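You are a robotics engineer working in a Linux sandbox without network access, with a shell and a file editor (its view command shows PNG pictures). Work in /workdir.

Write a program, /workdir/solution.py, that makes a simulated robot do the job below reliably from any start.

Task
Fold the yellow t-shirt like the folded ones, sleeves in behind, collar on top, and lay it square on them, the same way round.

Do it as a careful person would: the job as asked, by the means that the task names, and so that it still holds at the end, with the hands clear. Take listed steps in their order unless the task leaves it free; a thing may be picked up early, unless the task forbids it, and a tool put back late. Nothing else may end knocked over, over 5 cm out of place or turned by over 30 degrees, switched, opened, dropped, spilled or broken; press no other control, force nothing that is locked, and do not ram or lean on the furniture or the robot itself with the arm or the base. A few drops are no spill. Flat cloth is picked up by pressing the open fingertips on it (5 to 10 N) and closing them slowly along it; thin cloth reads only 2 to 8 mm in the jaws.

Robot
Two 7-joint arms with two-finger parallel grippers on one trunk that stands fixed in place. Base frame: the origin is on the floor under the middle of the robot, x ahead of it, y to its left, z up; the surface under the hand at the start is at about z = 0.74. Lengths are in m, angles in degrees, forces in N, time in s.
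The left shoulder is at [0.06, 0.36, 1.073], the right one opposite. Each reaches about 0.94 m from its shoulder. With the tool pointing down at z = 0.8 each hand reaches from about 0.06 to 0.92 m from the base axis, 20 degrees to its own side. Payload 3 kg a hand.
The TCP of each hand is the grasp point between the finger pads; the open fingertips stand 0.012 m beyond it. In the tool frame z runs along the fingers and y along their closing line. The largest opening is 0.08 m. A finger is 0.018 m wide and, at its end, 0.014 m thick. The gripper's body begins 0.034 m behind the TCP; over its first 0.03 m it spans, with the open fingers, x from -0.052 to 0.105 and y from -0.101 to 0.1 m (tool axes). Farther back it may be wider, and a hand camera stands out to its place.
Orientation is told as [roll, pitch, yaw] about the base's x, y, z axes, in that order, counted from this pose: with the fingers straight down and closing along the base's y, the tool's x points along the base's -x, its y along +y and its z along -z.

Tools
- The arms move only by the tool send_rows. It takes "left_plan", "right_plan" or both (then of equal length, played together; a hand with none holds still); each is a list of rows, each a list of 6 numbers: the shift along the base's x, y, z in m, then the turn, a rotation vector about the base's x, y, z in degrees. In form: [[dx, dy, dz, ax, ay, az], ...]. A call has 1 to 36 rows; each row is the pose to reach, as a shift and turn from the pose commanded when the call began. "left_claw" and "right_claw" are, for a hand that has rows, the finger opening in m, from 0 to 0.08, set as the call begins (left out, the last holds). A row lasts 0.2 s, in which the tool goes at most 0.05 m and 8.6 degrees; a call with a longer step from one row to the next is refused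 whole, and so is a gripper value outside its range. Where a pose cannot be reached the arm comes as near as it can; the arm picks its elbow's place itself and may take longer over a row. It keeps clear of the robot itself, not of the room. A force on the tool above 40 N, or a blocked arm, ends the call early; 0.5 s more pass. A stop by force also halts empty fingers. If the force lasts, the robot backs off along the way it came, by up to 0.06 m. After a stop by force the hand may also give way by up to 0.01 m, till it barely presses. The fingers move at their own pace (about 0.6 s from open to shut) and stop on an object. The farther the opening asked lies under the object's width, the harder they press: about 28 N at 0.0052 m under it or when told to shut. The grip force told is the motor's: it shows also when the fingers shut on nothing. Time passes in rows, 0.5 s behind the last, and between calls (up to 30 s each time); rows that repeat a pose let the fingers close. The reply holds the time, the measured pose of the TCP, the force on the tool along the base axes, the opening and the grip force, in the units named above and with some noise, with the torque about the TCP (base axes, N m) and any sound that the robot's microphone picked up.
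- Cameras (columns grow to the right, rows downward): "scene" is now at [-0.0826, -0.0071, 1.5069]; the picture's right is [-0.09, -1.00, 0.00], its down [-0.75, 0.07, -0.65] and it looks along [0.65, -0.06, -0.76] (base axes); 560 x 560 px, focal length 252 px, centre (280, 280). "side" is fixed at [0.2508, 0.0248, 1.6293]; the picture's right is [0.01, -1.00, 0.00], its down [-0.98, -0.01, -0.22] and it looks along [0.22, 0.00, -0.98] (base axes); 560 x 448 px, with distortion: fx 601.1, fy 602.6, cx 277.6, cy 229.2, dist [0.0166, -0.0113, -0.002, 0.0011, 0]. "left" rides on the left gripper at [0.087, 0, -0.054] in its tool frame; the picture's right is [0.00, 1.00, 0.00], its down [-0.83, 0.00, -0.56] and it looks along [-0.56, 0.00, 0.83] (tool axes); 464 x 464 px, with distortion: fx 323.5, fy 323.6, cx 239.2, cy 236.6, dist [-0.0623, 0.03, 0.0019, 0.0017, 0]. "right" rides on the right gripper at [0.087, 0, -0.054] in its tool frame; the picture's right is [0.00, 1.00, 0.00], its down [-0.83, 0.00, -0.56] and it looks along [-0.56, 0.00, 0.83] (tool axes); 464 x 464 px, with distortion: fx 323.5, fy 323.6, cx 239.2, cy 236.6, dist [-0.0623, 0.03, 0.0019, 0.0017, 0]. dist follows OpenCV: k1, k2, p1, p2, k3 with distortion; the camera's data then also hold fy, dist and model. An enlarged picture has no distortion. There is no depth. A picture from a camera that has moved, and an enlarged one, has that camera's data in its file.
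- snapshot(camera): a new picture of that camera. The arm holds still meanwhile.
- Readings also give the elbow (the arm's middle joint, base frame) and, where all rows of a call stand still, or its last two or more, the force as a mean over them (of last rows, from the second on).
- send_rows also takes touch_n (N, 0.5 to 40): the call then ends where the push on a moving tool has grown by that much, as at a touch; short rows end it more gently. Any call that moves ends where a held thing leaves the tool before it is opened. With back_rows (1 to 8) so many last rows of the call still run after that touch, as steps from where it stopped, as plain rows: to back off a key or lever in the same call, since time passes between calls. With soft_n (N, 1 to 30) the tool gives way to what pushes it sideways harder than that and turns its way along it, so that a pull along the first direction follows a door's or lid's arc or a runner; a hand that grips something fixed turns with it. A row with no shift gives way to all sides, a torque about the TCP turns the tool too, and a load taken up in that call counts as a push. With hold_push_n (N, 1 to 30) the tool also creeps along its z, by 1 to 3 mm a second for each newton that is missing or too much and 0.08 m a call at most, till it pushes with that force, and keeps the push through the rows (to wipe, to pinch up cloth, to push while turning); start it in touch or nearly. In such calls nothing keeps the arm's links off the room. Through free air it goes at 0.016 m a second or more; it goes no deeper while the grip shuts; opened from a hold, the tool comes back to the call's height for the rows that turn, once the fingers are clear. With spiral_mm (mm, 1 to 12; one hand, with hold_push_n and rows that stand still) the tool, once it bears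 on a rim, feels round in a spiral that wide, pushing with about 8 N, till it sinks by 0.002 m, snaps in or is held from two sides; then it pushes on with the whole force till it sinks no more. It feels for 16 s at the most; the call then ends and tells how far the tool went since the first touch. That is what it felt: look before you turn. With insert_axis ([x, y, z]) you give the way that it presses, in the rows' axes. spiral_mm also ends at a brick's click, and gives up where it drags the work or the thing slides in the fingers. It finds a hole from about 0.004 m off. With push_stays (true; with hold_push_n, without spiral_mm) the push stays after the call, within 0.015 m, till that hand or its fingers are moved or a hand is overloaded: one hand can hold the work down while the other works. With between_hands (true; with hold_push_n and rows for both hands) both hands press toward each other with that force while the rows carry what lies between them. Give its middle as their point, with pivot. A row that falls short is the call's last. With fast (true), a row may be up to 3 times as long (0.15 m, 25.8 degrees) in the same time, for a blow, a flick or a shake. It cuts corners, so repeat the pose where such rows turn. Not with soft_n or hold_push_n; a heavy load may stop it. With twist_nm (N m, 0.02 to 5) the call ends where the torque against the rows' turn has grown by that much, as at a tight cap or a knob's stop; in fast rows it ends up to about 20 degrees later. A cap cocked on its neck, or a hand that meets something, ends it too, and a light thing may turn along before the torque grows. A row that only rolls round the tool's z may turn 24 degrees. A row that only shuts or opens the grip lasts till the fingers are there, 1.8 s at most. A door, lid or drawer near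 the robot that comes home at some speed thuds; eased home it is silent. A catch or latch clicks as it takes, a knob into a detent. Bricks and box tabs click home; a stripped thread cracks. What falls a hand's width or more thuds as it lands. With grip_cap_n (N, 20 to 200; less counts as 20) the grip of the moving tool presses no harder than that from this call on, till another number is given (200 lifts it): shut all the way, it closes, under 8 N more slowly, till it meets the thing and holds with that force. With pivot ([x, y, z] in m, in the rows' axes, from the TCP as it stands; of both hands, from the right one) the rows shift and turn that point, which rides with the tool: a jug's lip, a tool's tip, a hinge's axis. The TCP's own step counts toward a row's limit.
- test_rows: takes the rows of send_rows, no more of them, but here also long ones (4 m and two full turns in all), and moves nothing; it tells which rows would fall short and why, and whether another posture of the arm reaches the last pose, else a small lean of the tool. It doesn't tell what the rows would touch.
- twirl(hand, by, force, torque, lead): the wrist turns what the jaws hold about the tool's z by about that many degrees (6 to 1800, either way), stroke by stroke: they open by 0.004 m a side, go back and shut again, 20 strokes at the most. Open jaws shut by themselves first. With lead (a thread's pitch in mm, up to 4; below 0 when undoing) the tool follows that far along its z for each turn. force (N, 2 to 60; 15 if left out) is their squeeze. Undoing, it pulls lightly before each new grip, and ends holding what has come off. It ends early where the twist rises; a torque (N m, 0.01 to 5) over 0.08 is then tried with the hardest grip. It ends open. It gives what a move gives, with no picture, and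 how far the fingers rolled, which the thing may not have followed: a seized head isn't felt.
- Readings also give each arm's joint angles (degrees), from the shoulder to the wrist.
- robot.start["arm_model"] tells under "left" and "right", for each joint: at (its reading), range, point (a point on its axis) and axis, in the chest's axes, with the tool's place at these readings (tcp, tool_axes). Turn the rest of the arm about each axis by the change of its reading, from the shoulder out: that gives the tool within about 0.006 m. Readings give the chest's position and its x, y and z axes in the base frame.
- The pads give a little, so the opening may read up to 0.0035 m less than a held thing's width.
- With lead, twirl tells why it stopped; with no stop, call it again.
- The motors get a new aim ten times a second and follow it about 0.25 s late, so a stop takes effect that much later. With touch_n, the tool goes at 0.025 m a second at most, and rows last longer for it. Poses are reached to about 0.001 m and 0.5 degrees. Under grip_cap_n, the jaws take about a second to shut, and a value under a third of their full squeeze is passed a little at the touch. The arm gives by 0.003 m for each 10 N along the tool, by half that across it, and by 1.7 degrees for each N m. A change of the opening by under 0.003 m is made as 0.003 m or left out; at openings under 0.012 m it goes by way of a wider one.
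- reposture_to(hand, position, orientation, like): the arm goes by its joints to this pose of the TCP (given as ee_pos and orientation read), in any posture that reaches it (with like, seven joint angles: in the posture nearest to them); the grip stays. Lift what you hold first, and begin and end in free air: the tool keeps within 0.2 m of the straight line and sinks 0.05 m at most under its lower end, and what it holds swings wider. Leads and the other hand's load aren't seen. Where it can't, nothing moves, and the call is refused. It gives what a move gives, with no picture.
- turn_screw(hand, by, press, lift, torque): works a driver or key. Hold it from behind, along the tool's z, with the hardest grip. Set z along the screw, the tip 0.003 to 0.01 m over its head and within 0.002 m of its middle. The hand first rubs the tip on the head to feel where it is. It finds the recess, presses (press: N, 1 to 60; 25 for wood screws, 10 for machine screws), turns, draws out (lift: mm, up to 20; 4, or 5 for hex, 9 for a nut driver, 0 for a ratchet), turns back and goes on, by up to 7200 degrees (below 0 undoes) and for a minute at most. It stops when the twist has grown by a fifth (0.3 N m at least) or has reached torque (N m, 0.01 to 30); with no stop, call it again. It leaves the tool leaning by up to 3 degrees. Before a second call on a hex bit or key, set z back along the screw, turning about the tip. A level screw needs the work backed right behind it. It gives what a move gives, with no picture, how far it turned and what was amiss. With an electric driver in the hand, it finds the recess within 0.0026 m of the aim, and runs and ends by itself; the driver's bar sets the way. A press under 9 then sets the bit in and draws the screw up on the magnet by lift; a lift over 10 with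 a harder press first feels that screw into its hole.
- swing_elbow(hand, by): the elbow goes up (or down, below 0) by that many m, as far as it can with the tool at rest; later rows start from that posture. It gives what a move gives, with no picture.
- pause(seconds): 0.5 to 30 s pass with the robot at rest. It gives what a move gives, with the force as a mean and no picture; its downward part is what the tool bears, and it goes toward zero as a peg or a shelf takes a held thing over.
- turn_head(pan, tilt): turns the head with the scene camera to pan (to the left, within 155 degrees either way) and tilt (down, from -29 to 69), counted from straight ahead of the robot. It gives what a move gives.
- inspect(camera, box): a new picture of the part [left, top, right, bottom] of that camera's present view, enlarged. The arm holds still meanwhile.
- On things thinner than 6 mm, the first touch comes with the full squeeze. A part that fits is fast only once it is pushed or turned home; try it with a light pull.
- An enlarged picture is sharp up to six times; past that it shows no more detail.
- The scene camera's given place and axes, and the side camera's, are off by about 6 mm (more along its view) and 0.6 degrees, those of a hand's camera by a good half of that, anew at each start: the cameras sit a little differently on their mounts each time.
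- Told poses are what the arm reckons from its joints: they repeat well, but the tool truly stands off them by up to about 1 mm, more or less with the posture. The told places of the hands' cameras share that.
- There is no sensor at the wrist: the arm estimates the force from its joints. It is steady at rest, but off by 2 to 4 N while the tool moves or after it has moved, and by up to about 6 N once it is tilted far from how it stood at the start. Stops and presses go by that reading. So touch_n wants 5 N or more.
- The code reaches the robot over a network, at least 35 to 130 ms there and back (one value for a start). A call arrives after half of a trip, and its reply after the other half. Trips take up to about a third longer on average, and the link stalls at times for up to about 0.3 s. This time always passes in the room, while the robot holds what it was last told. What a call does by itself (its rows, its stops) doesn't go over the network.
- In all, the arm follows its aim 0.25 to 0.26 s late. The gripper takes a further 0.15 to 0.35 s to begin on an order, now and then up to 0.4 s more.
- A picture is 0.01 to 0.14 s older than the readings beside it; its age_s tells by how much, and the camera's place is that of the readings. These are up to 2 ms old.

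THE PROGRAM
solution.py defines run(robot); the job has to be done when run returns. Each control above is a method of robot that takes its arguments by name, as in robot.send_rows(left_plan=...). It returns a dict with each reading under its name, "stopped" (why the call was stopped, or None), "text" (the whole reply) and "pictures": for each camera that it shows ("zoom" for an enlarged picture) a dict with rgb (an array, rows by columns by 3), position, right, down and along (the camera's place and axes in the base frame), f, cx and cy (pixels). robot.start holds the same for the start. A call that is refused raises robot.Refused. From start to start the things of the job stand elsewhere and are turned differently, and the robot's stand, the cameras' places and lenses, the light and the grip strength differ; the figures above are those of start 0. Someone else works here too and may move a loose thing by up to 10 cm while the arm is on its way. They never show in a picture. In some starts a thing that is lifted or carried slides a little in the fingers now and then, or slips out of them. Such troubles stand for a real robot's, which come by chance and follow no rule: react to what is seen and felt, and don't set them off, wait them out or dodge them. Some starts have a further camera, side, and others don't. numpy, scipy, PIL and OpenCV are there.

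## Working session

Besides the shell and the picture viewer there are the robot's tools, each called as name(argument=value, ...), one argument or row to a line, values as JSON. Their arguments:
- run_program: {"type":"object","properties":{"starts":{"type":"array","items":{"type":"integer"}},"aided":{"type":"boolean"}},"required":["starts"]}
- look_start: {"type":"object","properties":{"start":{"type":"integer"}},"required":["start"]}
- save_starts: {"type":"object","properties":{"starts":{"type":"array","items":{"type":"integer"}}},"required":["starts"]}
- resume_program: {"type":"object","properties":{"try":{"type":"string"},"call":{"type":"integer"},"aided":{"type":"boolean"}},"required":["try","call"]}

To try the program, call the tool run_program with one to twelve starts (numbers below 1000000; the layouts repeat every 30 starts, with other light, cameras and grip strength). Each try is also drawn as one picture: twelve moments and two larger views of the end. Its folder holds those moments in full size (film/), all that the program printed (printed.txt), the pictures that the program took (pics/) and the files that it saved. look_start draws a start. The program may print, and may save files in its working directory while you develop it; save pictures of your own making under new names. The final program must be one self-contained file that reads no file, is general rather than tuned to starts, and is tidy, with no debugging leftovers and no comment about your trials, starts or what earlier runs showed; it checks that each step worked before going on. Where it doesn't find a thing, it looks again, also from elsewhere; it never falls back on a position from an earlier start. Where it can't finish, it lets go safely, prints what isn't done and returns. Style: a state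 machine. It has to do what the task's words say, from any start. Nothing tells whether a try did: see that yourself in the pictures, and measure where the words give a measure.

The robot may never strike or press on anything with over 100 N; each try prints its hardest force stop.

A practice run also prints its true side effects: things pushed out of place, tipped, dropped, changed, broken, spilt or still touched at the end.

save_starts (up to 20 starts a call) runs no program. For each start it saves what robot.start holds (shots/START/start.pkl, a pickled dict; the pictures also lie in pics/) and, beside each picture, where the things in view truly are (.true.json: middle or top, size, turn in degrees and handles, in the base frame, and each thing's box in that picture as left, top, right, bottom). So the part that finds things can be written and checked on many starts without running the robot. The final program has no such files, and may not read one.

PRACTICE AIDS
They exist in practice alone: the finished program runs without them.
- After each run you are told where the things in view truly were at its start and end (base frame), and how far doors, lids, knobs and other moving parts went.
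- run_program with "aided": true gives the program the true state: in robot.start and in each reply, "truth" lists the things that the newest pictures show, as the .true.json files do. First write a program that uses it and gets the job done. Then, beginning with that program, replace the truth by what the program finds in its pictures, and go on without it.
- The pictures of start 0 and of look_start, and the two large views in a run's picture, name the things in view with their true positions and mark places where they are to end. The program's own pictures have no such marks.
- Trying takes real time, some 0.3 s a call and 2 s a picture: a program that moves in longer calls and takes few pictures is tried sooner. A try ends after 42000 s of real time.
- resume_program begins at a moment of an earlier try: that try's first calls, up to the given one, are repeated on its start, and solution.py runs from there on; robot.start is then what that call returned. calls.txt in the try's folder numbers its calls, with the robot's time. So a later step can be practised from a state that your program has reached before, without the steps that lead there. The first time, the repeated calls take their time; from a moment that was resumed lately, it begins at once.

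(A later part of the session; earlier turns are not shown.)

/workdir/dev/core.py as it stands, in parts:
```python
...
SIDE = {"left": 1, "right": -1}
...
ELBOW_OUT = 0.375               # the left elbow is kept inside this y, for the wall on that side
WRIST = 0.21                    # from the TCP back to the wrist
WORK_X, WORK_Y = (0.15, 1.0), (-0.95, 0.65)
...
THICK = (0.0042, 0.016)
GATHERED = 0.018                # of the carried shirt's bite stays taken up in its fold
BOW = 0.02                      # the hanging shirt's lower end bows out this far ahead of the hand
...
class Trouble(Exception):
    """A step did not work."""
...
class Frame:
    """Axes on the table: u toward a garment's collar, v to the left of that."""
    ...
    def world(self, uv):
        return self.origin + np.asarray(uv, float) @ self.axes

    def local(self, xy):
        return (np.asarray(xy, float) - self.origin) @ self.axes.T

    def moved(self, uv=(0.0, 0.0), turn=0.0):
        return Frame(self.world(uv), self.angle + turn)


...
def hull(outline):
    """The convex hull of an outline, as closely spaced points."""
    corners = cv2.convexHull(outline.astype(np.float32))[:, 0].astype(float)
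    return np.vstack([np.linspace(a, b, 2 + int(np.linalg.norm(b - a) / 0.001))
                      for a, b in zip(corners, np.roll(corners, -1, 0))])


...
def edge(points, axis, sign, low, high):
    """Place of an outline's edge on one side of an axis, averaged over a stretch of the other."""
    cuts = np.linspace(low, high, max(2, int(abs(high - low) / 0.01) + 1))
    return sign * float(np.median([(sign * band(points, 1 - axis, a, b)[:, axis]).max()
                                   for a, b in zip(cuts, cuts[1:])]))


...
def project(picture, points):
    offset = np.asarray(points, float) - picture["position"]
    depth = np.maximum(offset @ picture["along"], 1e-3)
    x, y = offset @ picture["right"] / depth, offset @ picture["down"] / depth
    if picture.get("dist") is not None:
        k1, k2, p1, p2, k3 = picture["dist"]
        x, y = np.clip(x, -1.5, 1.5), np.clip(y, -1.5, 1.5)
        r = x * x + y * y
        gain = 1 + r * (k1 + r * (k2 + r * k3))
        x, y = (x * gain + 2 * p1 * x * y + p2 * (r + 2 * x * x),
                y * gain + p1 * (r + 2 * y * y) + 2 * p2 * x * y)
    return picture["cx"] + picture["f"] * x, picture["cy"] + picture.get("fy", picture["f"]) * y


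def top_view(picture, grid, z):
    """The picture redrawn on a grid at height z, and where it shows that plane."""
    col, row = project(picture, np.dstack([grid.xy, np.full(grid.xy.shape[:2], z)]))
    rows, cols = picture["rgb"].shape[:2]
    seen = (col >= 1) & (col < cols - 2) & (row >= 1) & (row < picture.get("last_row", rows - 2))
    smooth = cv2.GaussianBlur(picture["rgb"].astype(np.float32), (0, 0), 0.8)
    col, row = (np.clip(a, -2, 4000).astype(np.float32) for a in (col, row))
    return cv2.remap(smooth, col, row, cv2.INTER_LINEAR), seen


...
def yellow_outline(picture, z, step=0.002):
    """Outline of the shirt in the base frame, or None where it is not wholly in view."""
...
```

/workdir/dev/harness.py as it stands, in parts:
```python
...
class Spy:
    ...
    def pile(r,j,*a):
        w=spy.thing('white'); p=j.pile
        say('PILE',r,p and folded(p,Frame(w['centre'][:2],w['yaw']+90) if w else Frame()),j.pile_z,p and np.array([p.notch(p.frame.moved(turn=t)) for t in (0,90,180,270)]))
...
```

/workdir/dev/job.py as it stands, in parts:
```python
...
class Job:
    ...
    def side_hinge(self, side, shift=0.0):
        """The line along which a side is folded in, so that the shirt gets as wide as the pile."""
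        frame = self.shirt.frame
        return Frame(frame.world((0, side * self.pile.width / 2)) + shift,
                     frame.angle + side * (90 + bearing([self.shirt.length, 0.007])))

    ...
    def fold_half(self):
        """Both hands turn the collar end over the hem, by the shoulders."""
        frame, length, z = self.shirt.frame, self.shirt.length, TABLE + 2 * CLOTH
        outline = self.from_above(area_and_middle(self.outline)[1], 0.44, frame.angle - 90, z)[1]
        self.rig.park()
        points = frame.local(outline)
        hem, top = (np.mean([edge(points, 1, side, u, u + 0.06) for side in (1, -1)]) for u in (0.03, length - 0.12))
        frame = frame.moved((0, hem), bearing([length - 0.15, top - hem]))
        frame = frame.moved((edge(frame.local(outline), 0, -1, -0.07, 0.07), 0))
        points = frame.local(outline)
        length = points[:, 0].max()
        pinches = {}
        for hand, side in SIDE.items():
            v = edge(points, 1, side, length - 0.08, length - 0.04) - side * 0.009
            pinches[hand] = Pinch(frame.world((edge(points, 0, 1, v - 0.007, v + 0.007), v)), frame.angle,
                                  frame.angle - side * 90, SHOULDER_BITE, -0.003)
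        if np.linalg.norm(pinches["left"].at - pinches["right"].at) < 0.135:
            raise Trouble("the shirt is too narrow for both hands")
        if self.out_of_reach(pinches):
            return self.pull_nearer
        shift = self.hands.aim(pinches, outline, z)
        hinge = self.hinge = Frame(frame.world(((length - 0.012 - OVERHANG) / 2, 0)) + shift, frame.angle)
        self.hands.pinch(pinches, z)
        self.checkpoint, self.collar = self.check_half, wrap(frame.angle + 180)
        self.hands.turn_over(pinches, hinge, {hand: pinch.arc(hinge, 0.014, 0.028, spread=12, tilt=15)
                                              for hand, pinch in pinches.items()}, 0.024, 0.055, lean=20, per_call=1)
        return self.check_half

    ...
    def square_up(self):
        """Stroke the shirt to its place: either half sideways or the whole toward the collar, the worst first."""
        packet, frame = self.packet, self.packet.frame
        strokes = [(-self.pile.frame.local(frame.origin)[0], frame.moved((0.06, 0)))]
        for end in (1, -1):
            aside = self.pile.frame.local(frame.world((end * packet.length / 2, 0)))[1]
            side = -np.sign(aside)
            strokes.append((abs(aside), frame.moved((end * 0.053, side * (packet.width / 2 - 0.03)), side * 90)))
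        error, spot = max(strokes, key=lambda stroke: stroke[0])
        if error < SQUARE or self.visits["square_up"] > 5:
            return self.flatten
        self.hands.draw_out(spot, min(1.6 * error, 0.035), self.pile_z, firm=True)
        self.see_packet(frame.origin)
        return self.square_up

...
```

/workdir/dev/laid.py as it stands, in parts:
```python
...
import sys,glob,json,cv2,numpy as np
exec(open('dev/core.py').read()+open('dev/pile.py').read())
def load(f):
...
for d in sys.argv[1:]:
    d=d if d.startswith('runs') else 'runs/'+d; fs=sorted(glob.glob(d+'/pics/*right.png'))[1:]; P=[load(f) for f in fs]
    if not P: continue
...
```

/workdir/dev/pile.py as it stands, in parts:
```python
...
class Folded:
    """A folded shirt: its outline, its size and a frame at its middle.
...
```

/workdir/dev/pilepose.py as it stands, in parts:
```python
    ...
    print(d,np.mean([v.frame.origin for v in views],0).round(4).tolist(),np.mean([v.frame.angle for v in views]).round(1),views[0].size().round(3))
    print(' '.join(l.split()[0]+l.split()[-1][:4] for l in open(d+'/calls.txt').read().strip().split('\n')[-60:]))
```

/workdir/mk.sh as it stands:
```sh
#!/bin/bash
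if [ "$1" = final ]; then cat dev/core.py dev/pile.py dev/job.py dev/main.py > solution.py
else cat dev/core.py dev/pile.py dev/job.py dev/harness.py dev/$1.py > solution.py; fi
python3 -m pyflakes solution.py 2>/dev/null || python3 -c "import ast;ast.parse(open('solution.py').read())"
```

run_program(
  starts=[346,347,348,349,350,351,352,354,355,356,357,358],
)

```text
start 346: the program ran to its end; ended at 241 s after 155 calls; force stops 0; side effects: none; picture: runs/065_start346/film.png
truly, at the start (base frame, m): yellow t-shirt middle [0.528, -0.042, 0.742], its own corners (two of the hem, then the upper outer ends) [[0.332, -0.249, 0.742], [0.269, 0.078, 0.742], [0.593, 0.228, 0.742], [0.689, -0.268, 0.743]], the middle of its top edge [0.727, -0.003, 0.742], 100% lying open; folded white t-shirt middle [0.495, -0.558, 0.771], turned -81.0 degrees; folded red t-shirt middle [0.506, -0.546, 0.75], turned -83.0 degrees
truly, at the end (base frame, m): yellow t-shirt middle [0.478, -0.556, 0.794], its own corners (two of the hem, then the upper outer ends) [[0.547, -0.513, 0.8], [0.575, -0.554, 0.796], [0.502, -0.502, 0.802], [0.442, -0.502, 0.79]], the middle of its top edge [0.587, -0.54, 0.788], 26% lying open; folded white t-shirt middle [0.495, -0.558, 0.771], turned -81.0 degrees; folded red t-shirt middle [0.506, -0.546, 0.75], turned -83.0 degrees
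The shirt lies folded on the pile.

start 347: the program ran to its end; ended at 260 s after 154 calls; force stops 0; side effects: none; picture: runs/065_start347/film.png
truly, at the start (base frame, m): yellow t-shirt middle [0.532, -0.066, 0.742], its own corners (two of the hem, then the upper outer ends) [[0.311, -0.246, 0.742], [0.291, 0.086, 0.742], [0.63, 0.193, 0.742], [0.662, -0.31, 0.743]], the middle of its top edge [0.735, -0.053, 0.742], 100% lying open; folded white t-shirt middle [0.554, -0.437, 0.771], turned -97.0 degrees; folded red t-shirt middle [0.564, -0.44, 0.75], turned -99.0 degrees
truly, at the end (base frame, m): yellow t-shirt middle [0.54, -0.429, 0.792], its own corners (two of the hem, then the upper outer ends) [[0.637, -0.406, 0.788], [0.63, -0.471, 0.789], [0.585, -0.402, 0.797], [0.525, -0.339, 0.789]], the middle of its top edge [0.647, -0.439, 0.783], 27% lying open; folded white t-shirt middle [0.554, -0.437, 0.771], turned -97.0 degrees; folded red t-shirt middle [0.564, -0.44, 0.75], turned -99.0 degrees
The shirt lies folded on the pile.

start 348: the program ran to its end; ended at 287 s after 173 calls; force stops 0; side effects: none; picture: runs/065_start348/film.png
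truly, at the start (base frame, m): yellow t-shirt middle [0.562, 0.027, 0.742], its own corners (two of the hem, then the upper outer ends) [[0.32, -0.123, 0.742], [0.343, 0.209, 0.742], [0.694, 0.271, 0.743], [0.659, -0.233, 0.743]], the middle of its top edge [0.764, 0.013, 0.742], 100% lying open; folded white t-shirt middle [0.463, -0.47, 0.771], turned -74.0 degrees; folded red t-shirt middle [0.473, -0.458, 0.75], turned -77.0 degrees
truly, at the end (base frame, m): yellow t-shirt middle [0.459, -0.466, 0.794], its own corners (two of the hem, then the upper outer ends) [[0.557, -0.431, 0.79], [0.553, -0.481, 0.792], [0.476, -0.414, 0.803], [0.438, -0.413, 0.791]], the middle of its top edge [0.559, -0.437, 0.797], 26% lying open; folded white t-shirt middle [0.463, -0.47, 0.771], turned -74.0 degrees; folded red t-shirt middle [0.473, -0.458, 0.75], turned -77.0 degrees
The shirt lies folded on the pile.

start 349: the program ran to its end; ended at 231 s after 159 calls; force stops 0; side effects: none; picture: runs/065_start349/film.png
truly, at the start (base frame, m): yellow t-shirt middle [0.568, -0.042, 0.742], its own corners (two of the hem, then the upper outer ends) [[0.345, -0.219, 0.742], [0.329, 0.114, 0.742], [0.671, 0.216, 0.743], [0.695, -0.288, 0.743]], the middle of its top edge [0.771, -0.032, 0.742], 100% lying open; folded white t-shirt middle [0.471, -0.521, 0.771], turned -78.0 degrees; folded red t-shirt middle [0.482, -0.509, 0.75], turned -81.0 degrees
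truly, at the end (base frame, m): yellow t-shirt middle [0.45, -0.521, 0.794], its own corners (two of the hem, then the upper outer ends) [[0.526, -0.493, 0.783], [0.528, -0.529, 0.785], [0.466, -0.472, 0.803], [0.426, -0.476, 0.792]], the middle of its top edge [0.558, -0.502, 0.783], 28% lying open; folded white t-shirt middle [0.471, -0.521, 0.771], turned -78.0 degrees; folded red t-shirt middle [0.482, -0.509, 0.75], turned -81.0 degrees
The shirt lies folded on the pile.

start 350: the program ran to its end; ended at 268 s after 169 calls; force stops 0; side effects: none; picture: runs/065_start350/film.png
truly, at the start (base frame, m): yellow t-shirt middle [0.492, -0.006, 0.742], its own corners (two of the hem, then the upper outer ends) [[0.269, -0.185, 0.742], [0.252, 0.148, 0.742], [0.594, 0.251, 0.743], [0.62, -0.253, 0.743]], the middle of its top edge [0.695, 0.004, 0.742], 100% lying open; folded white t-shirt middle [0.529, -0.578, 0.771], turned -116.0 degrees; folded red t-shirt middle [0.537, -0.574, 0.75], turned -119.0 degrees
truly, at the end (base frame, m): yellow t-shirt middle [0.514, -0.573, 0.793], its own corners (two of the hem, then the upper outer ends) [[0.598, -0.611, 0.792], [0.594, -0.63, 0.793], [0.579, -0.526, 0.8], [0.503, -0.507, 0.791]], the middle of its top edge [0.62, -0.618, 0.787], 26% lying open; folded white t-shirt middle [0.529, -0.578, 0.771], turned -116.0 degrees; folded red t-shirt middle [0.537, -0.574, 0.75], turned -119.0 degrees
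The shirt lies folded on the pile.

start 351: the program ran to its end; ended at 304 s after 197 calls; force stops 0; side effects: none; picture: runs/065_start351/film.png
truly, at the start (base frame, m): yellow t-shirt middle [0.563, 0.103, 0.742], its own corners (two of the hem, then the upper outer ends) [[0.358, -0.096, 0.742], [0.31, 0.234, 0.742], [0.64, 0.369, 0.743], [0.713, -0.13, 0.743]], the middle of its top edge [0.764, 0.133, 0.742], 100% lying open; folded white t-shirt middle [0.485, -0.323, 0.771], turned -92.0 degrees; folded red t-shirt middle [0.495, -0.321, 0.75], turned -94.0 degrees
truly, at the end (base frame, m): yellow t-shirt middle [0.478, -0.317, 0.793], its own corners (two of the hem, then the upper outer ends) [[0.566, -0.293, 0.785], [0.563, -0.348, 0.79], [0.513, -0.264, 0.808], [0.459, -0.244, 0.792]], the middle of its top edge [0.587, -0.328, 0.783], 28% lying open; folded white t-shirt middle [0.485, -0.323, 0.771], turned -92.0 degrees; folded red t-shirt middle [0.495, -0.322, 0.75], turned -94.0 degrees
The shirt lies folded on the pile.

start 352: the program ran to its end; ended at 247 s after 166 calls; force stops 0; side effects: none; picture: runs/065_start352/film.png
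truly, at the start (base frame, m): yellow t-shirt middle [0.539, 0.004, 0.742], its own corners (two of the hem, then the upper outer ends) [[0.284, -0.124, 0.742], [0.336, 0.205, 0.742], [0.692, 0.236, 0.743], [0.613, -0.263, 0.743]], the middle of its top edge [0.739, -0.027, 0.742], 100% lying open; folded white t-shirt middle [0.534, -0.457, 0.771], turned -80.0 degrees; folded red t-shirt middle [0.545, -0.445, 0.75], turned -82.0 degrees; linen basket middle [0.835, -0.62, 0.785], turned -82.0 degrees
truly, at the end (base frame, m): yellow t-shirt middle [0.523, -0.459, 0.793], its own corners (two of the hem, then the upper outer ends) [[0.601, -0.431, 0.791], [0.607, -0.466, 0.788], [0.548, -0.41, 0.804], [0.486, -0.367, 0.792]], the middle of its top edge [0.636, -0.443, 0.783], 28% lying open; folded white t-shirt middle [0.534, -0.457, 0.771], turned -80.0 degrees; folded red t-shirt middle [0.545, -0.445, 0.75], turned -82.0 degrees
The shirt lies folded on the pile.

start 354: the program ran to its end; ended at 269 s after 184 calls; force stops 0; side effects: none; picture: runs/065_start354/film.png
truly, at the start (base frame, m): yellow t-shirt middle [0.584, 0.066, 0.742], its own corners (two of the hem, then the upper outer ends) [[0.418, -0.166, 0.742], [0.311, 0.149, 0.742], [0.611, 0.342, 0.743], [0.774, -0.136, 0.743]], the middle of its top edge [0.776, 0.131, 0.742], 100% lying open; folded white t-shirt middle [0.488, -0.419, 0.771], turned -115.0 degrees; folded red t-shirt middle [0.497, -0.415, 0.75], turned -118.0 degrees
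truly, at the end (base frame, m): yellow t-shirt middle [0.475, -0.409, 0.793], its own corners (two of the hem, then the upper outer ends) [[0.56, -0.447, 0.786], [0.541, -0.465, 0.788], [0.537, -0.38, 0.801], [0.493, -0.34, 0.788]], the middle of its top edge [0.575, -0.45, 0.783], 26% lying open; folded white t-shirt middle [0.488, -0.419, 0.771], turned -115.0 degrees; folded red t-shirt middle [0.497, -0.415, 0.75], turned -118.0 degrees
The shirt lies folded on the pile.

start 355: the program ran to its end; ended at 272 s after 178 calls; force stops 0; side effects: none; picture: runs/065_start355/film.png
truly, at the start (base frame, m): yellow t-shirt middle [0.57, 0.04, 0.742], its own corners (two of the hem, then the upper outer ends) [[0.419, -0.202, 0.742], [0.292, 0.106, 0.742], [0.58, 0.317, 0.743], [0.772, -0.15, 0.743]], the middle of its top edge [0.757, 0.117, 0.742], 100% lying open; folded white t-shirt middle [0.5, -0.508, 0.771], turned -77.0 degrees; folded red t-shirt middle [0.51, -0.495, 0.75], turned -80.0 degrees
truly, at the end (base frame, m): yellow t-shirt middle [0.481, -0.505, 0.793], its own corners (two of the hem, then the upper outer ends) [[0.571, -0.463, 0.787], [0.565, -0.491, 0.792], [0.513, -0.444, 0.805], [0.441, -0.467, 0.794]], the middle of its top edge [0.585, -0.478, 0.783], 27% lying open; folded white t-shirt middle [0.5, -0.508, 0.771], turned -77.0 degrees; folded red t-shirt middle [0.51, -0.495, 0.75], turned -80.0 degrees
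The shirt lies folded on the pile.

start 356: the program ran to its end; ended at 248 s after 166 calls; force stops 0; side effects: none; picture: runs/065_start356/film.png
truly, at the start (base frame, m): yellow t-shirt middle [0.556, -0.01, 0.742], its own corners (two of the hem, then the upper outer ends) [[0.387, -0.24, 0.742], [0.284, 0.076, 0.742], [0.585, 0.264, 0.741], [0.743, -0.214, 0.742]], the middle of its top edge [0.749, 0.053, 0.742], 100% lying open; folded white t-shirt middle [0.545, -0.472, 0.771], turned -117.0 degrees; folded red t-shirt middle [0.554, -0.468, 0.75], turned -119.0 degrees
truly, at the end (base frame, m): yellow t-shirt middle [0.529, -0.46, 0.792], its own corners (two of the hem, then the upper outer ends) [[0.627, -0.462, 0.788], [0.599, -0.54, 0.789], [0.579, -0.455, 0.789], [0.536, -0.354, 0.787]], the middle of its top edge [0.625, -0.513, 0.783], 30% lying open; folded white t-shirt middle [0.545, -0.472, 0.771], turned -117.0 degrees; folded red t-shirt middle [0.554, -0.468, 0.75], turned -119.0 degrees
Not done: the shirt is not folded as neatly as those on the pile.

start 357: the program ran to its end; ended at 250 s after 157 calls; force stops 0; side effects: none; picture: runs/065_start357/film.png
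truly, at the start (base frame, m): yellow t-shirt middle [0.574, -0.011, 0.742], its own corners (two of the hem, then the upper outer ends) [[0.366, -0.206, 0.742], [0.323, 0.124, 0.742], [0.656, 0.254, 0.743], [0.72, -0.247, 0.743]], the middle of its top edge [0.775, 0.015, 0.742], 100% lying open; folded white t-shirt middle [0.577, -0.48, 0.771], turned -79.0 degrees; folded red t-shirt middle [0.588, -0.468, 0.75], turned -82.0 degrees
truly, at the end (base frame, m): yellow t-shirt middle [0.565, -0.483, 0.795], its own corners (two of the hem, then the upper outer ends) [[0.645, -0.456, 0.791], [0.656, -0.495, 0.792], [0.595, -0.431, 0.806], [0.525, -0.422, 0.789]], the middle of its top edge [0.675, -0.467, 0.787], 27% lying open; folded white t-shirt middle [0.577, -0.48, 0.771], turned -79.0 degrees; folded red t-shirt middle [0.588, -0.468, 0.75], turned -82.0 degrees
The shirt lies folded on the pile.

start 358: the program ran to its end; ended at 276 s after 173 calls; force stops 0; side effects: none; picture: runs/065_start358/film.png
truly, at the start (base frame, m): yellow t-shirt middle [0.546, 0.044, 0.742], its own corners (two of the hem, then the upper outer ends) [[0.288, -0.077, 0.742], [0.349, 0.25, 0.742], [0.705, 0.271, 0.743], [0.612, -0.225, 0.743]], the middle of its top edge [0.745, 0.007, 0.742], 100% lying open; folded white t-shirt middle [0.493, -0.438, 0.771], turned -113.0 degrees; folded red t-shirt middle [0.502, -0.434, 0.75], turned -115.0 degrees
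truly, at the end (base frame, m): yellow t-shirt middle [0.484, -0.434, 0.793], its own corners (two of the hem, then the upper outer ends) [[0.559, -0.489, 0.794], [0.566, -0.485, 0.79], [0.546, -0.392, 0.798], [0.483, -0.371, 0.792]], the middle of its top edge [0.585, -0.479, 0.783], 26% lying open; folded white t-shirt middle [0.493, -0.438, 0.771], turned -113.0 degrees; folded red t-shirt middle [0.502, -0.434, 0.75], turned -115.0 degrees
The shirt lies folded on the pile.
```

```bash
cd /workdir; python3 dev/judge.py 065; python3 dev/laid.py runs/065_start356 runs/065_start347 runs/065_start351 runs/065_start348
```

```text
346 size 223x179 pile 222x181 mid [-3.  2.] turn 0.9 corners 6 box [-6.  3. -2.  2.] out 2 The shirt li
347 size 220x196 pile 221x180 mid [-5.  3.] turn 3.2 corners 17 box [-7. -5. -3. 17.] out 3 The shirt li
348 size 205x181 pile 219x179 mid [3. 3.] turn -2.6 corners 15 box [ 4. -0. -0.  5.] out 4 The shirt li
349 size 235x193 pile 224x183 mid [-7.  4.] turn 1.5 corners 15 box [-13.  -2.  -0.  12.] out 2 The shirt li
350 size 222x171 pile 219x179 mid [-1. -5.] turn 2.5 corners 14 box [-3. -3.  4. -6.] out 1 The shirt li
351 size 217x187 pile 219x179 mid [3. 3.] turn 0.1 corners 7 box [ 4. -2.  3.  7.] out 1 The shirt li
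352 size 229x199 pile 228x187 mid [ 4. -1.] turn 0.8 corners 9 box [ 1. -7.  6.  7.] out 3 The shirt li
354 size 218x177 pile 220x180 mid [-3.  1.] turn 0.7 corners 5 box [-2.  3. -1.  4.] out 3 The shirt li
355 size 222x188 pile 223x182 mid [-5.  4.] turn 0.6 corners 9 box [-7.  0. -5.  8.] out 1 The shirt li
356 size 217x208 pile 221x180 mid [-8. -1.] turn 2.2 corners 19 box [-12. -15.  -8.  16.] out 3 Not done: th
357 size 222x186 pile 225x184 mid [ 2. -2.] turn 1.4 corners 6 box [-2. -3.  2. -1.] out 3 The shirt li
358 size 223x170 pile 222x181 mid [ 2. -3.] turn -2.3 corners 13 box [ 0. -2.  5. -5.] out 1 The shirt li
065_start356 -26 (-1,-8) 8.3° 207x187 > (-1,-11) 6.2° 209x194 > (-6,-12) 6.0° 214x195 > (-11,5) 4.3° 212x203 > (-10,-2) 2.1° 210x211 > (-8,-1) 2.2° 217x208
065_start347 -6 (4,2) 0.9° 203x178 > (3,2) 1.9° 207x193 > (-6,4) 2.9° 217x191 > (-5,3) 3.2° 220x196
065_start351 -1 (4,3) 0.4° 205x170 > (5,1) -0.2° 203x174 > (7,12) 2.4° 209x178 > (-2,13) 2.9° 216x179 > (2,2) -0.4° 212x187 > (3,3) 0.1° 217x187
065_start348 17 (9,0) -5.9° 200x168 > (8,5) -4.0° 198x173 > (8,5) -4.0° 199x177 > (2,6) -4.1° 200x176 > (1,-3) -4.8° 200x182 > (2,5) -3.1° 200x180 > (3,3) -2.6° 205x181
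```

View /workdir/pics/m.png

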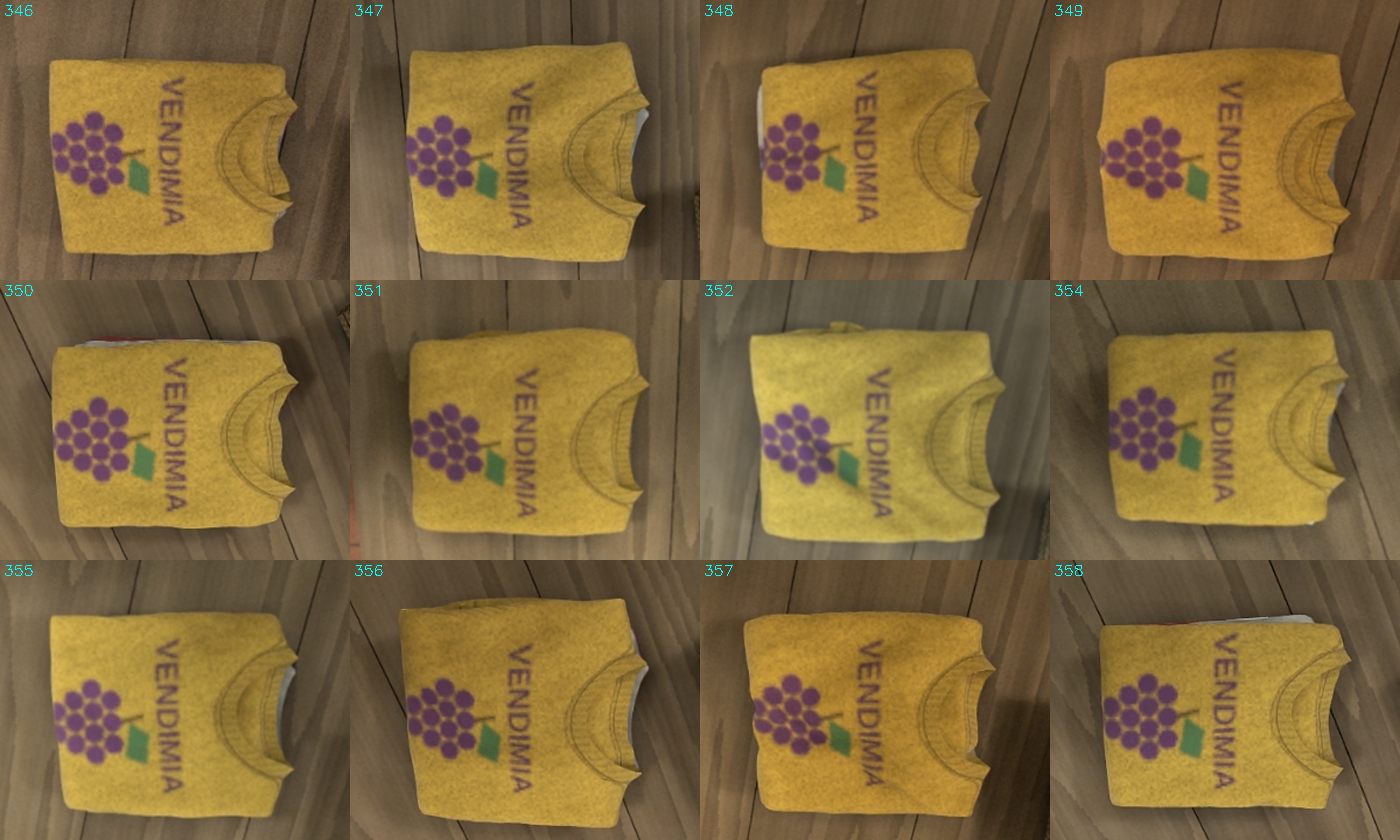

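```bash
cd /workdir && cat > dev/widths.py <<'E'
import sys,glob,json,cv2,numpy as np
exec(open('dev/core.py').read()+open('dev/pile.py').read())
def load(f):
    p=json.load(open(f[:-3]+'json'))
    for k in ('position','right','down','along'): p[k]=np.array(p[k],float)
    p['last_row']=310; p['file']=f; return p
def out(p,z): p['rgb']=cv2.imread(p['file'])[...,::-1]; return yellow_outline(p,z)
R=[];ims={}
for d in sys.argv[1:]:
    P=[load(f) for f in sorted(glob.glob(d+'/pics/*right.png'))[1:]]
    a=[p for p in P if abs(p['position'][2]-1.18)<0.004]; b=[p for p in P if abs(p['position'][2]-1.12)<0.004]
    if not a or not b or not glob.glob(d+'/calls.txt'): continue
    o=out(a[-1],0.748); k=out(b[0],0.752); e=out(P[-1],0.793)
    if o is None or k is None or e is None: continue
    (cx,cy),(w,h),ang=cv2.minAreaRect(o.astype('f4')); ang=(ang if w>h else ang+90); ang=(ang+90)%180-90
    q=Frame((cx,cy),ang).local(o); W=[edge(q,1,1,u,u+0.04)-edge(q,1,-1,u,u+0.04) for u in (-0.2,-0.1,-0.02,0.06,0.135)]
    K=Folded(hull(k),180); q=K.frame.local(k); KW=[edge(q,1,1,u,u+0.03)-edge(q,1,-1,u,u+0.03) for u in (-0.09,-0.015,0.05)]
    E=Folded(hull(e),0); R.append((d[5:],np.r_[W,KW,K.width,E.width]*1000)); ims[d[5:]]=(a[-1]['rgb'],b[0]['rgb'],P[-1]['rgb'])
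R.sort(key=lambda r:r[1][-1])
for n,v in R[:6]+R[-14:]: print(n,v.round().astype(int))
M=np.array([v for _,v in R]); print(len(M)); print('mean',M.mean(0).round(1),'\nsd',M.std(0).round(1),'\ncorr with end',np.corrcoef(M.T)[-1].round(2),'\ncorr with packet',np.corrcoef(M.T)[-2].round(2))
rows=[np.hstack([cv2.resize(ims[n][i][20:300,40:440,::-1],(300,210)) for n,_ in R[-5:]]) for i in range(3)]
cv2.imwrite('pics/m.png',np.clip(np.vstack(rows)*1.2,0,255).astype('u1'))
E
python3 dev/widths.py runs/057_start* runs/058_start* runs/06[2345]_start*
```

```text
065_start358 [151 158 163 165 168 166 164 164 168 170]
062_start331 [163 163 161 166 164 168 166 162 171 171]
058_start326 [166 168 168 171 174 169 168 166 171 171]
065_start350 [162 164 162 164 165 165 166 168 169 171]
062_start315 [156 154 155 159 162 160 160 166 165 171]
064_start338 [160 165 166 169 172 170 168 167 173 173]
057_start243 [183 183 184 185 186 183 186 185 189 192]
063_start328 [178 175 172 172 171 176 184 176 183 192]
057_start238 [164 171 177 181 188 187 182 183 188 193]
065_start349 [184 181 182 184 188 187 190 184 192 193]
063_start341 [175 177 175 175 177 179 181 180 184 194]
062_start319 [189 189 187 188 192 192 192 196 196 194]
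065_start347 [179 179 180 180 184 183 182 182 187 196]
058_start305 [180 182 183 184 188 184 185 182 186 196]
057_start235 [189 189 188 187 189 192 188 187 193 196]
062_start314 [186 186 185 187 191 190 188 192 194 198]
065_start352 [181 181 183 184 189 190 189 190 193 199]
064_start339 [174 181 183 186 192 186 200 196 200 200]
065_start356 [181 181 182 184 184 184 185 186 188 208]
057_start236 [181 186 189 192 196 192 213 195 209 210]
69
mean [174.2 175.2 175.8 177.3 179.4 180.3 180.9 180.6 184.1 185.3] 
sd [9.2 8.2 8.  7.1 7.7 8.2 9.3 8.7 8.8 8.3] 
corr with end [0.71 0.76 0.79 0.8  0.79 0.77 0.8  0.72 0.81 1.  ] 
corr with packet [0.84 0.91 0.93 0.94 0.91 0.94 0.98 0.95 1.   0.81]
```

View /workdir/pics/m.png

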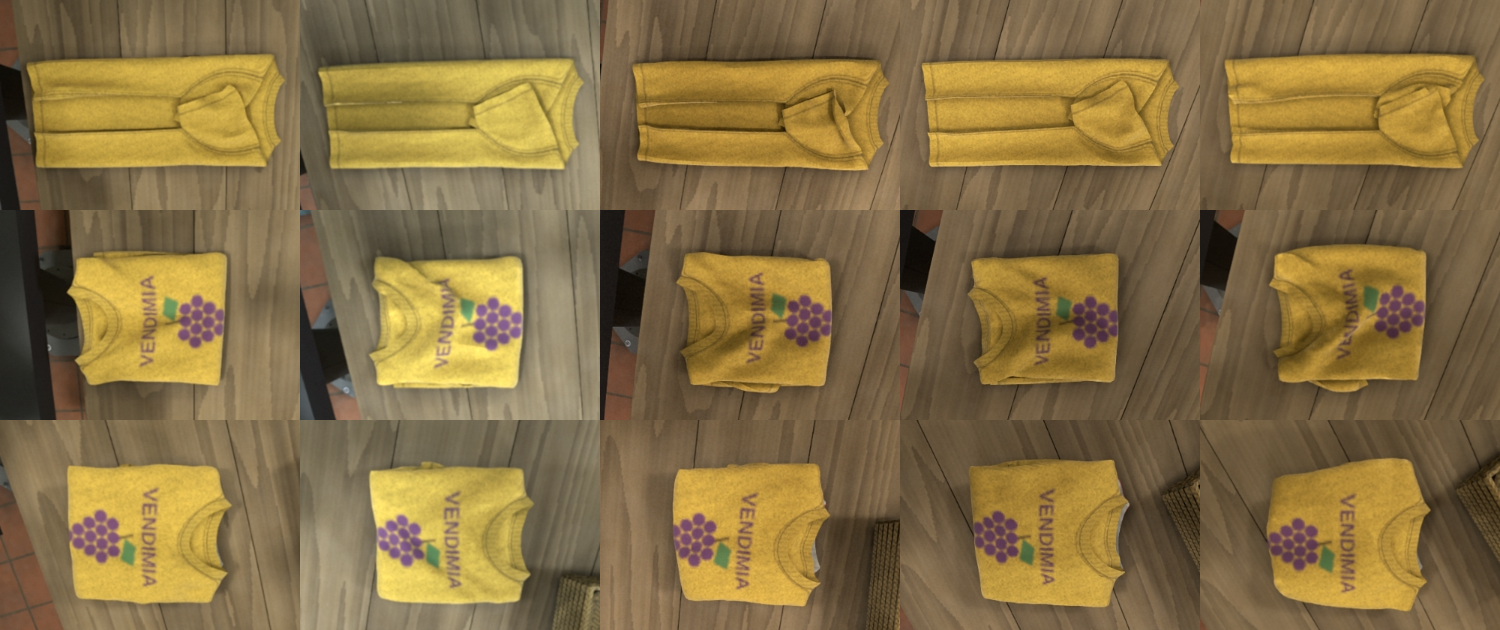

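```bash
cd /workdir && python3 - <<'E'
import glob,re,numpy as np
R=[]
for f in sorted(glob.glob('runs/04[127]_start*/log.txt')+glob.glob('runs/05[17]_start*/log.txt')+glob.glob('runs/06[24]_start*/log.txt')):
    t=open(f).read(); b=re.findall(r'^BEYOND (-?[\d.]+)',t,re.M); p=re.search(r'^PACKET.* ([\d.]+)x([\d.]+)',t,re.M); e=re.findall(r'^LAID.* ([\d.]+)x([\d.]+)',t,re.M); pl=re.search(r'^PILE True.* ([\d.]+)x([\d.]+)',t,re.M)
    if len(b)==2 and p and e: R.append([float(b[0]),float(b[1]),float(p[2])-float(pl[2]),float(e[-1][1])-float(pl[2]),float(pl[2])])
M=np.array(R)*1000; print(len(M),M.mean(0).round(1),M.std(0).round(1)); print(np.corrcoef(M.T).round(2))
print(np.sort(M[:,3]).round())
E
```

```text
77 [ -2.5  -1.7   5.1   5.6 181.8] [4.8 4.4 8.1 7.4 0.7]
[[1.   0.46 0.43 0.28 0.27]
 [0.46 1.   0.65 0.48 0.29]
 [0.43 0.65 1.   0.75 0.18]
 [0.28 0.48 0.75 1.   0.16]
 [0.27 0.29 0.18 0.16 1.  ]]
[-11.  -8.  -7.  -6.  -6.  -5.  -5.  -4.  -3.  -3.  -3.  -2.  -2.  -2.
  -1.  -1.  -1.  -1.   0.   0.   1.   1.   2.   2.   2.   2.   3.   4.
   4.   4.   4.   4.   4.   4.   4.   5.   5.   5.   5.   5.   6.   6.
   7.   7.   7.   7.   8.   8.   8.   8.   9.   9.   9.   9.   9.   9.
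  10.  10.  10.  10.  10.  10.  11.  11.  12.  12.  13.  14.  14.  16.
  16.  17.  17.  18.  19.  26.  28.]
```

```bash
cd /workdir && python3 - <<'E'
s=open('dev/job.py').read()
def rep(a,b):
    global s
    assert s.count(a)==1,a
    s=s.replace(a,b)
rep('''        return Frame(frame.world((0, side * self.pile.width / 2)) + shift,''','''        return Frame(frame.world((0, side * (self.pile.width - GROWTH) / 2)) + shift,''')
rep('''        pinches = {}
        for hand, side in SIDE.items():
            v = edge(points, 1, side, length - 0.08, length - 0.04) - side * 0.009
''','''        edges = {side: edge(points, 1, side, length - 0.08, length - 0.04) for side in (1, -1)}
        inset = min(0.009, (edges[1] - edges[-1] - HANDS_APART) / 2)
        if inset < 0.003:
            raise Trouble("the shirt is too narrow for both hands")
        pinches = {}
        for hand, side in SIDE.items():
            v = edges[side] - side * inset
''')
rep('''        if np.linalg.norm(pinches["left"].at - pinches["right"].at) < 0.135:
            raise Trouble("the shirt is too narrow for both hands")
''','')
rep('''        """Stroke the shirt to its place: either half sideways or the whole toward the collar, the worst first."""
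        packet, frame = self.packet, self.packet.frame
''','''        """Stroke the shirt to its place: either half sideways or the whole toward the collar, the worst first.

        A sideways stroke also widens it, so a shirt that is wider than the pile is taken only to the pile's edge.
        """
        packet, frame = self.packet, self.packet.frame
        spare = max(0.0, packet.width - self.pile.width) / 2
''')
rep('''            strokes.append((abs(aside), frame.moved((end * 0.053, side * (packet.width / 2 - 0.03)), side * 90)))
''','''            spot = frame.moved((end * 0.053, side * (packet.width / 2 - 0.03)), side * 90)
            strokes.append((abs(aside) - spare, spot))
''')
open('dev/job.py','w').write(s)
s=open('dev/core.py').read()
rep('''GATHERED = 0.018 ''','''GROWTH = 0.003                  # smoothing makes the folded shirt this much wider
GATHERED = 0.018 ''')
rep('''WRIST = 0.21 ''','''HANDS_APART = 0.135             # least distance between two pinches side by side
WRIST = 0.21 ''')
open('dev/core.py','w').write(s)
E
./mk.sh e11; timeout 500 python3 dev/mock.py | tail -2 | sed 's/.*> fold_half//' | cut -c1-300; ./mk.sh final; awk 'length>120' solution.py | wc -l; diff dev/final_065.bak solution.py; cp solution.py dev/final_066.bak
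```

```text
 REACH -0.033 PINCH [3.0, 3.0] > check_half FIT [1, -1] 0.41 HALF 0.019 0.5 > find_packet PACKET d=[0. 0.] a=0.0 0.225x0.183 fill 0.99 out 0.001 w100  top 0 > confirm_pile PILE True d=[ 0.46 -0.41] a=-18.0 0.226x0.184 fill 0.99 0.7720267194989932 [0.011 0.    0.    0.   ] > pick_up PINCH [8.0] > car
The shirt lies folded on the pile.
0
17a18
> HANDS_APART = 0.135             # least distance between two pinches side by side
34a36
> GROWTH = 0.003                  # smoothing makes the folded shirt this much wider
978c980
<         return Frame(frame.world((0, side * self.pile.width / 2)) + shift,
---
>         return Frame(frame.world((0, side * (self.pile.width - GROWTH) / 2)) + shift,
1040a1043,1046
>         edges = {side: edge(points, 1, side, length - 0.08, length - 0.04) for side in (1, -1)}
>         inset = min(0.009, (edges[1] - edges[-1] - HANDS_APART) / 2)
>         if inset < 0.003:
>             raise Trouble("the shirt is too narrow for both hands")
1043c1049
<             v = edge(points, 1, side, length - 0.08, length - 0.04) - side * 0.009
---
>             v = edges[side] - side * inset
1046,1047d1051
<         if np.linalg.norm(pinches["left"].at - pinches["right"].at) < 0.135:
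<             raise Trouble("the shirt is too narrow for both hands")
1153c1157,1160
<         """Stroke the shirt to its place: either half sideways or the whole toward the collar, the worst first."""
---
>         """Stroke the shirt to its place: either half sideways or the whole toward the collar, the worst first.
> 
>         A sideways stroke also widens it, so a shirt that is wider than the pile is taken only to the pile's edge.
>         """
1154a1162
>         spare = max(0.0, packet.width - self.pile.width) / 2
1159c1167,1168
<             strokes.append((abs(aside), frame.moved((end * 0.053, side * (packet.width / 2 - 0.03)), side * 90)))
---
>             spot = frame.moved((end * 0.053, side * (packet.width / 2 - 0.03)), side * 90)
>             strokes.append((abs(aside) - spare, spot))
```

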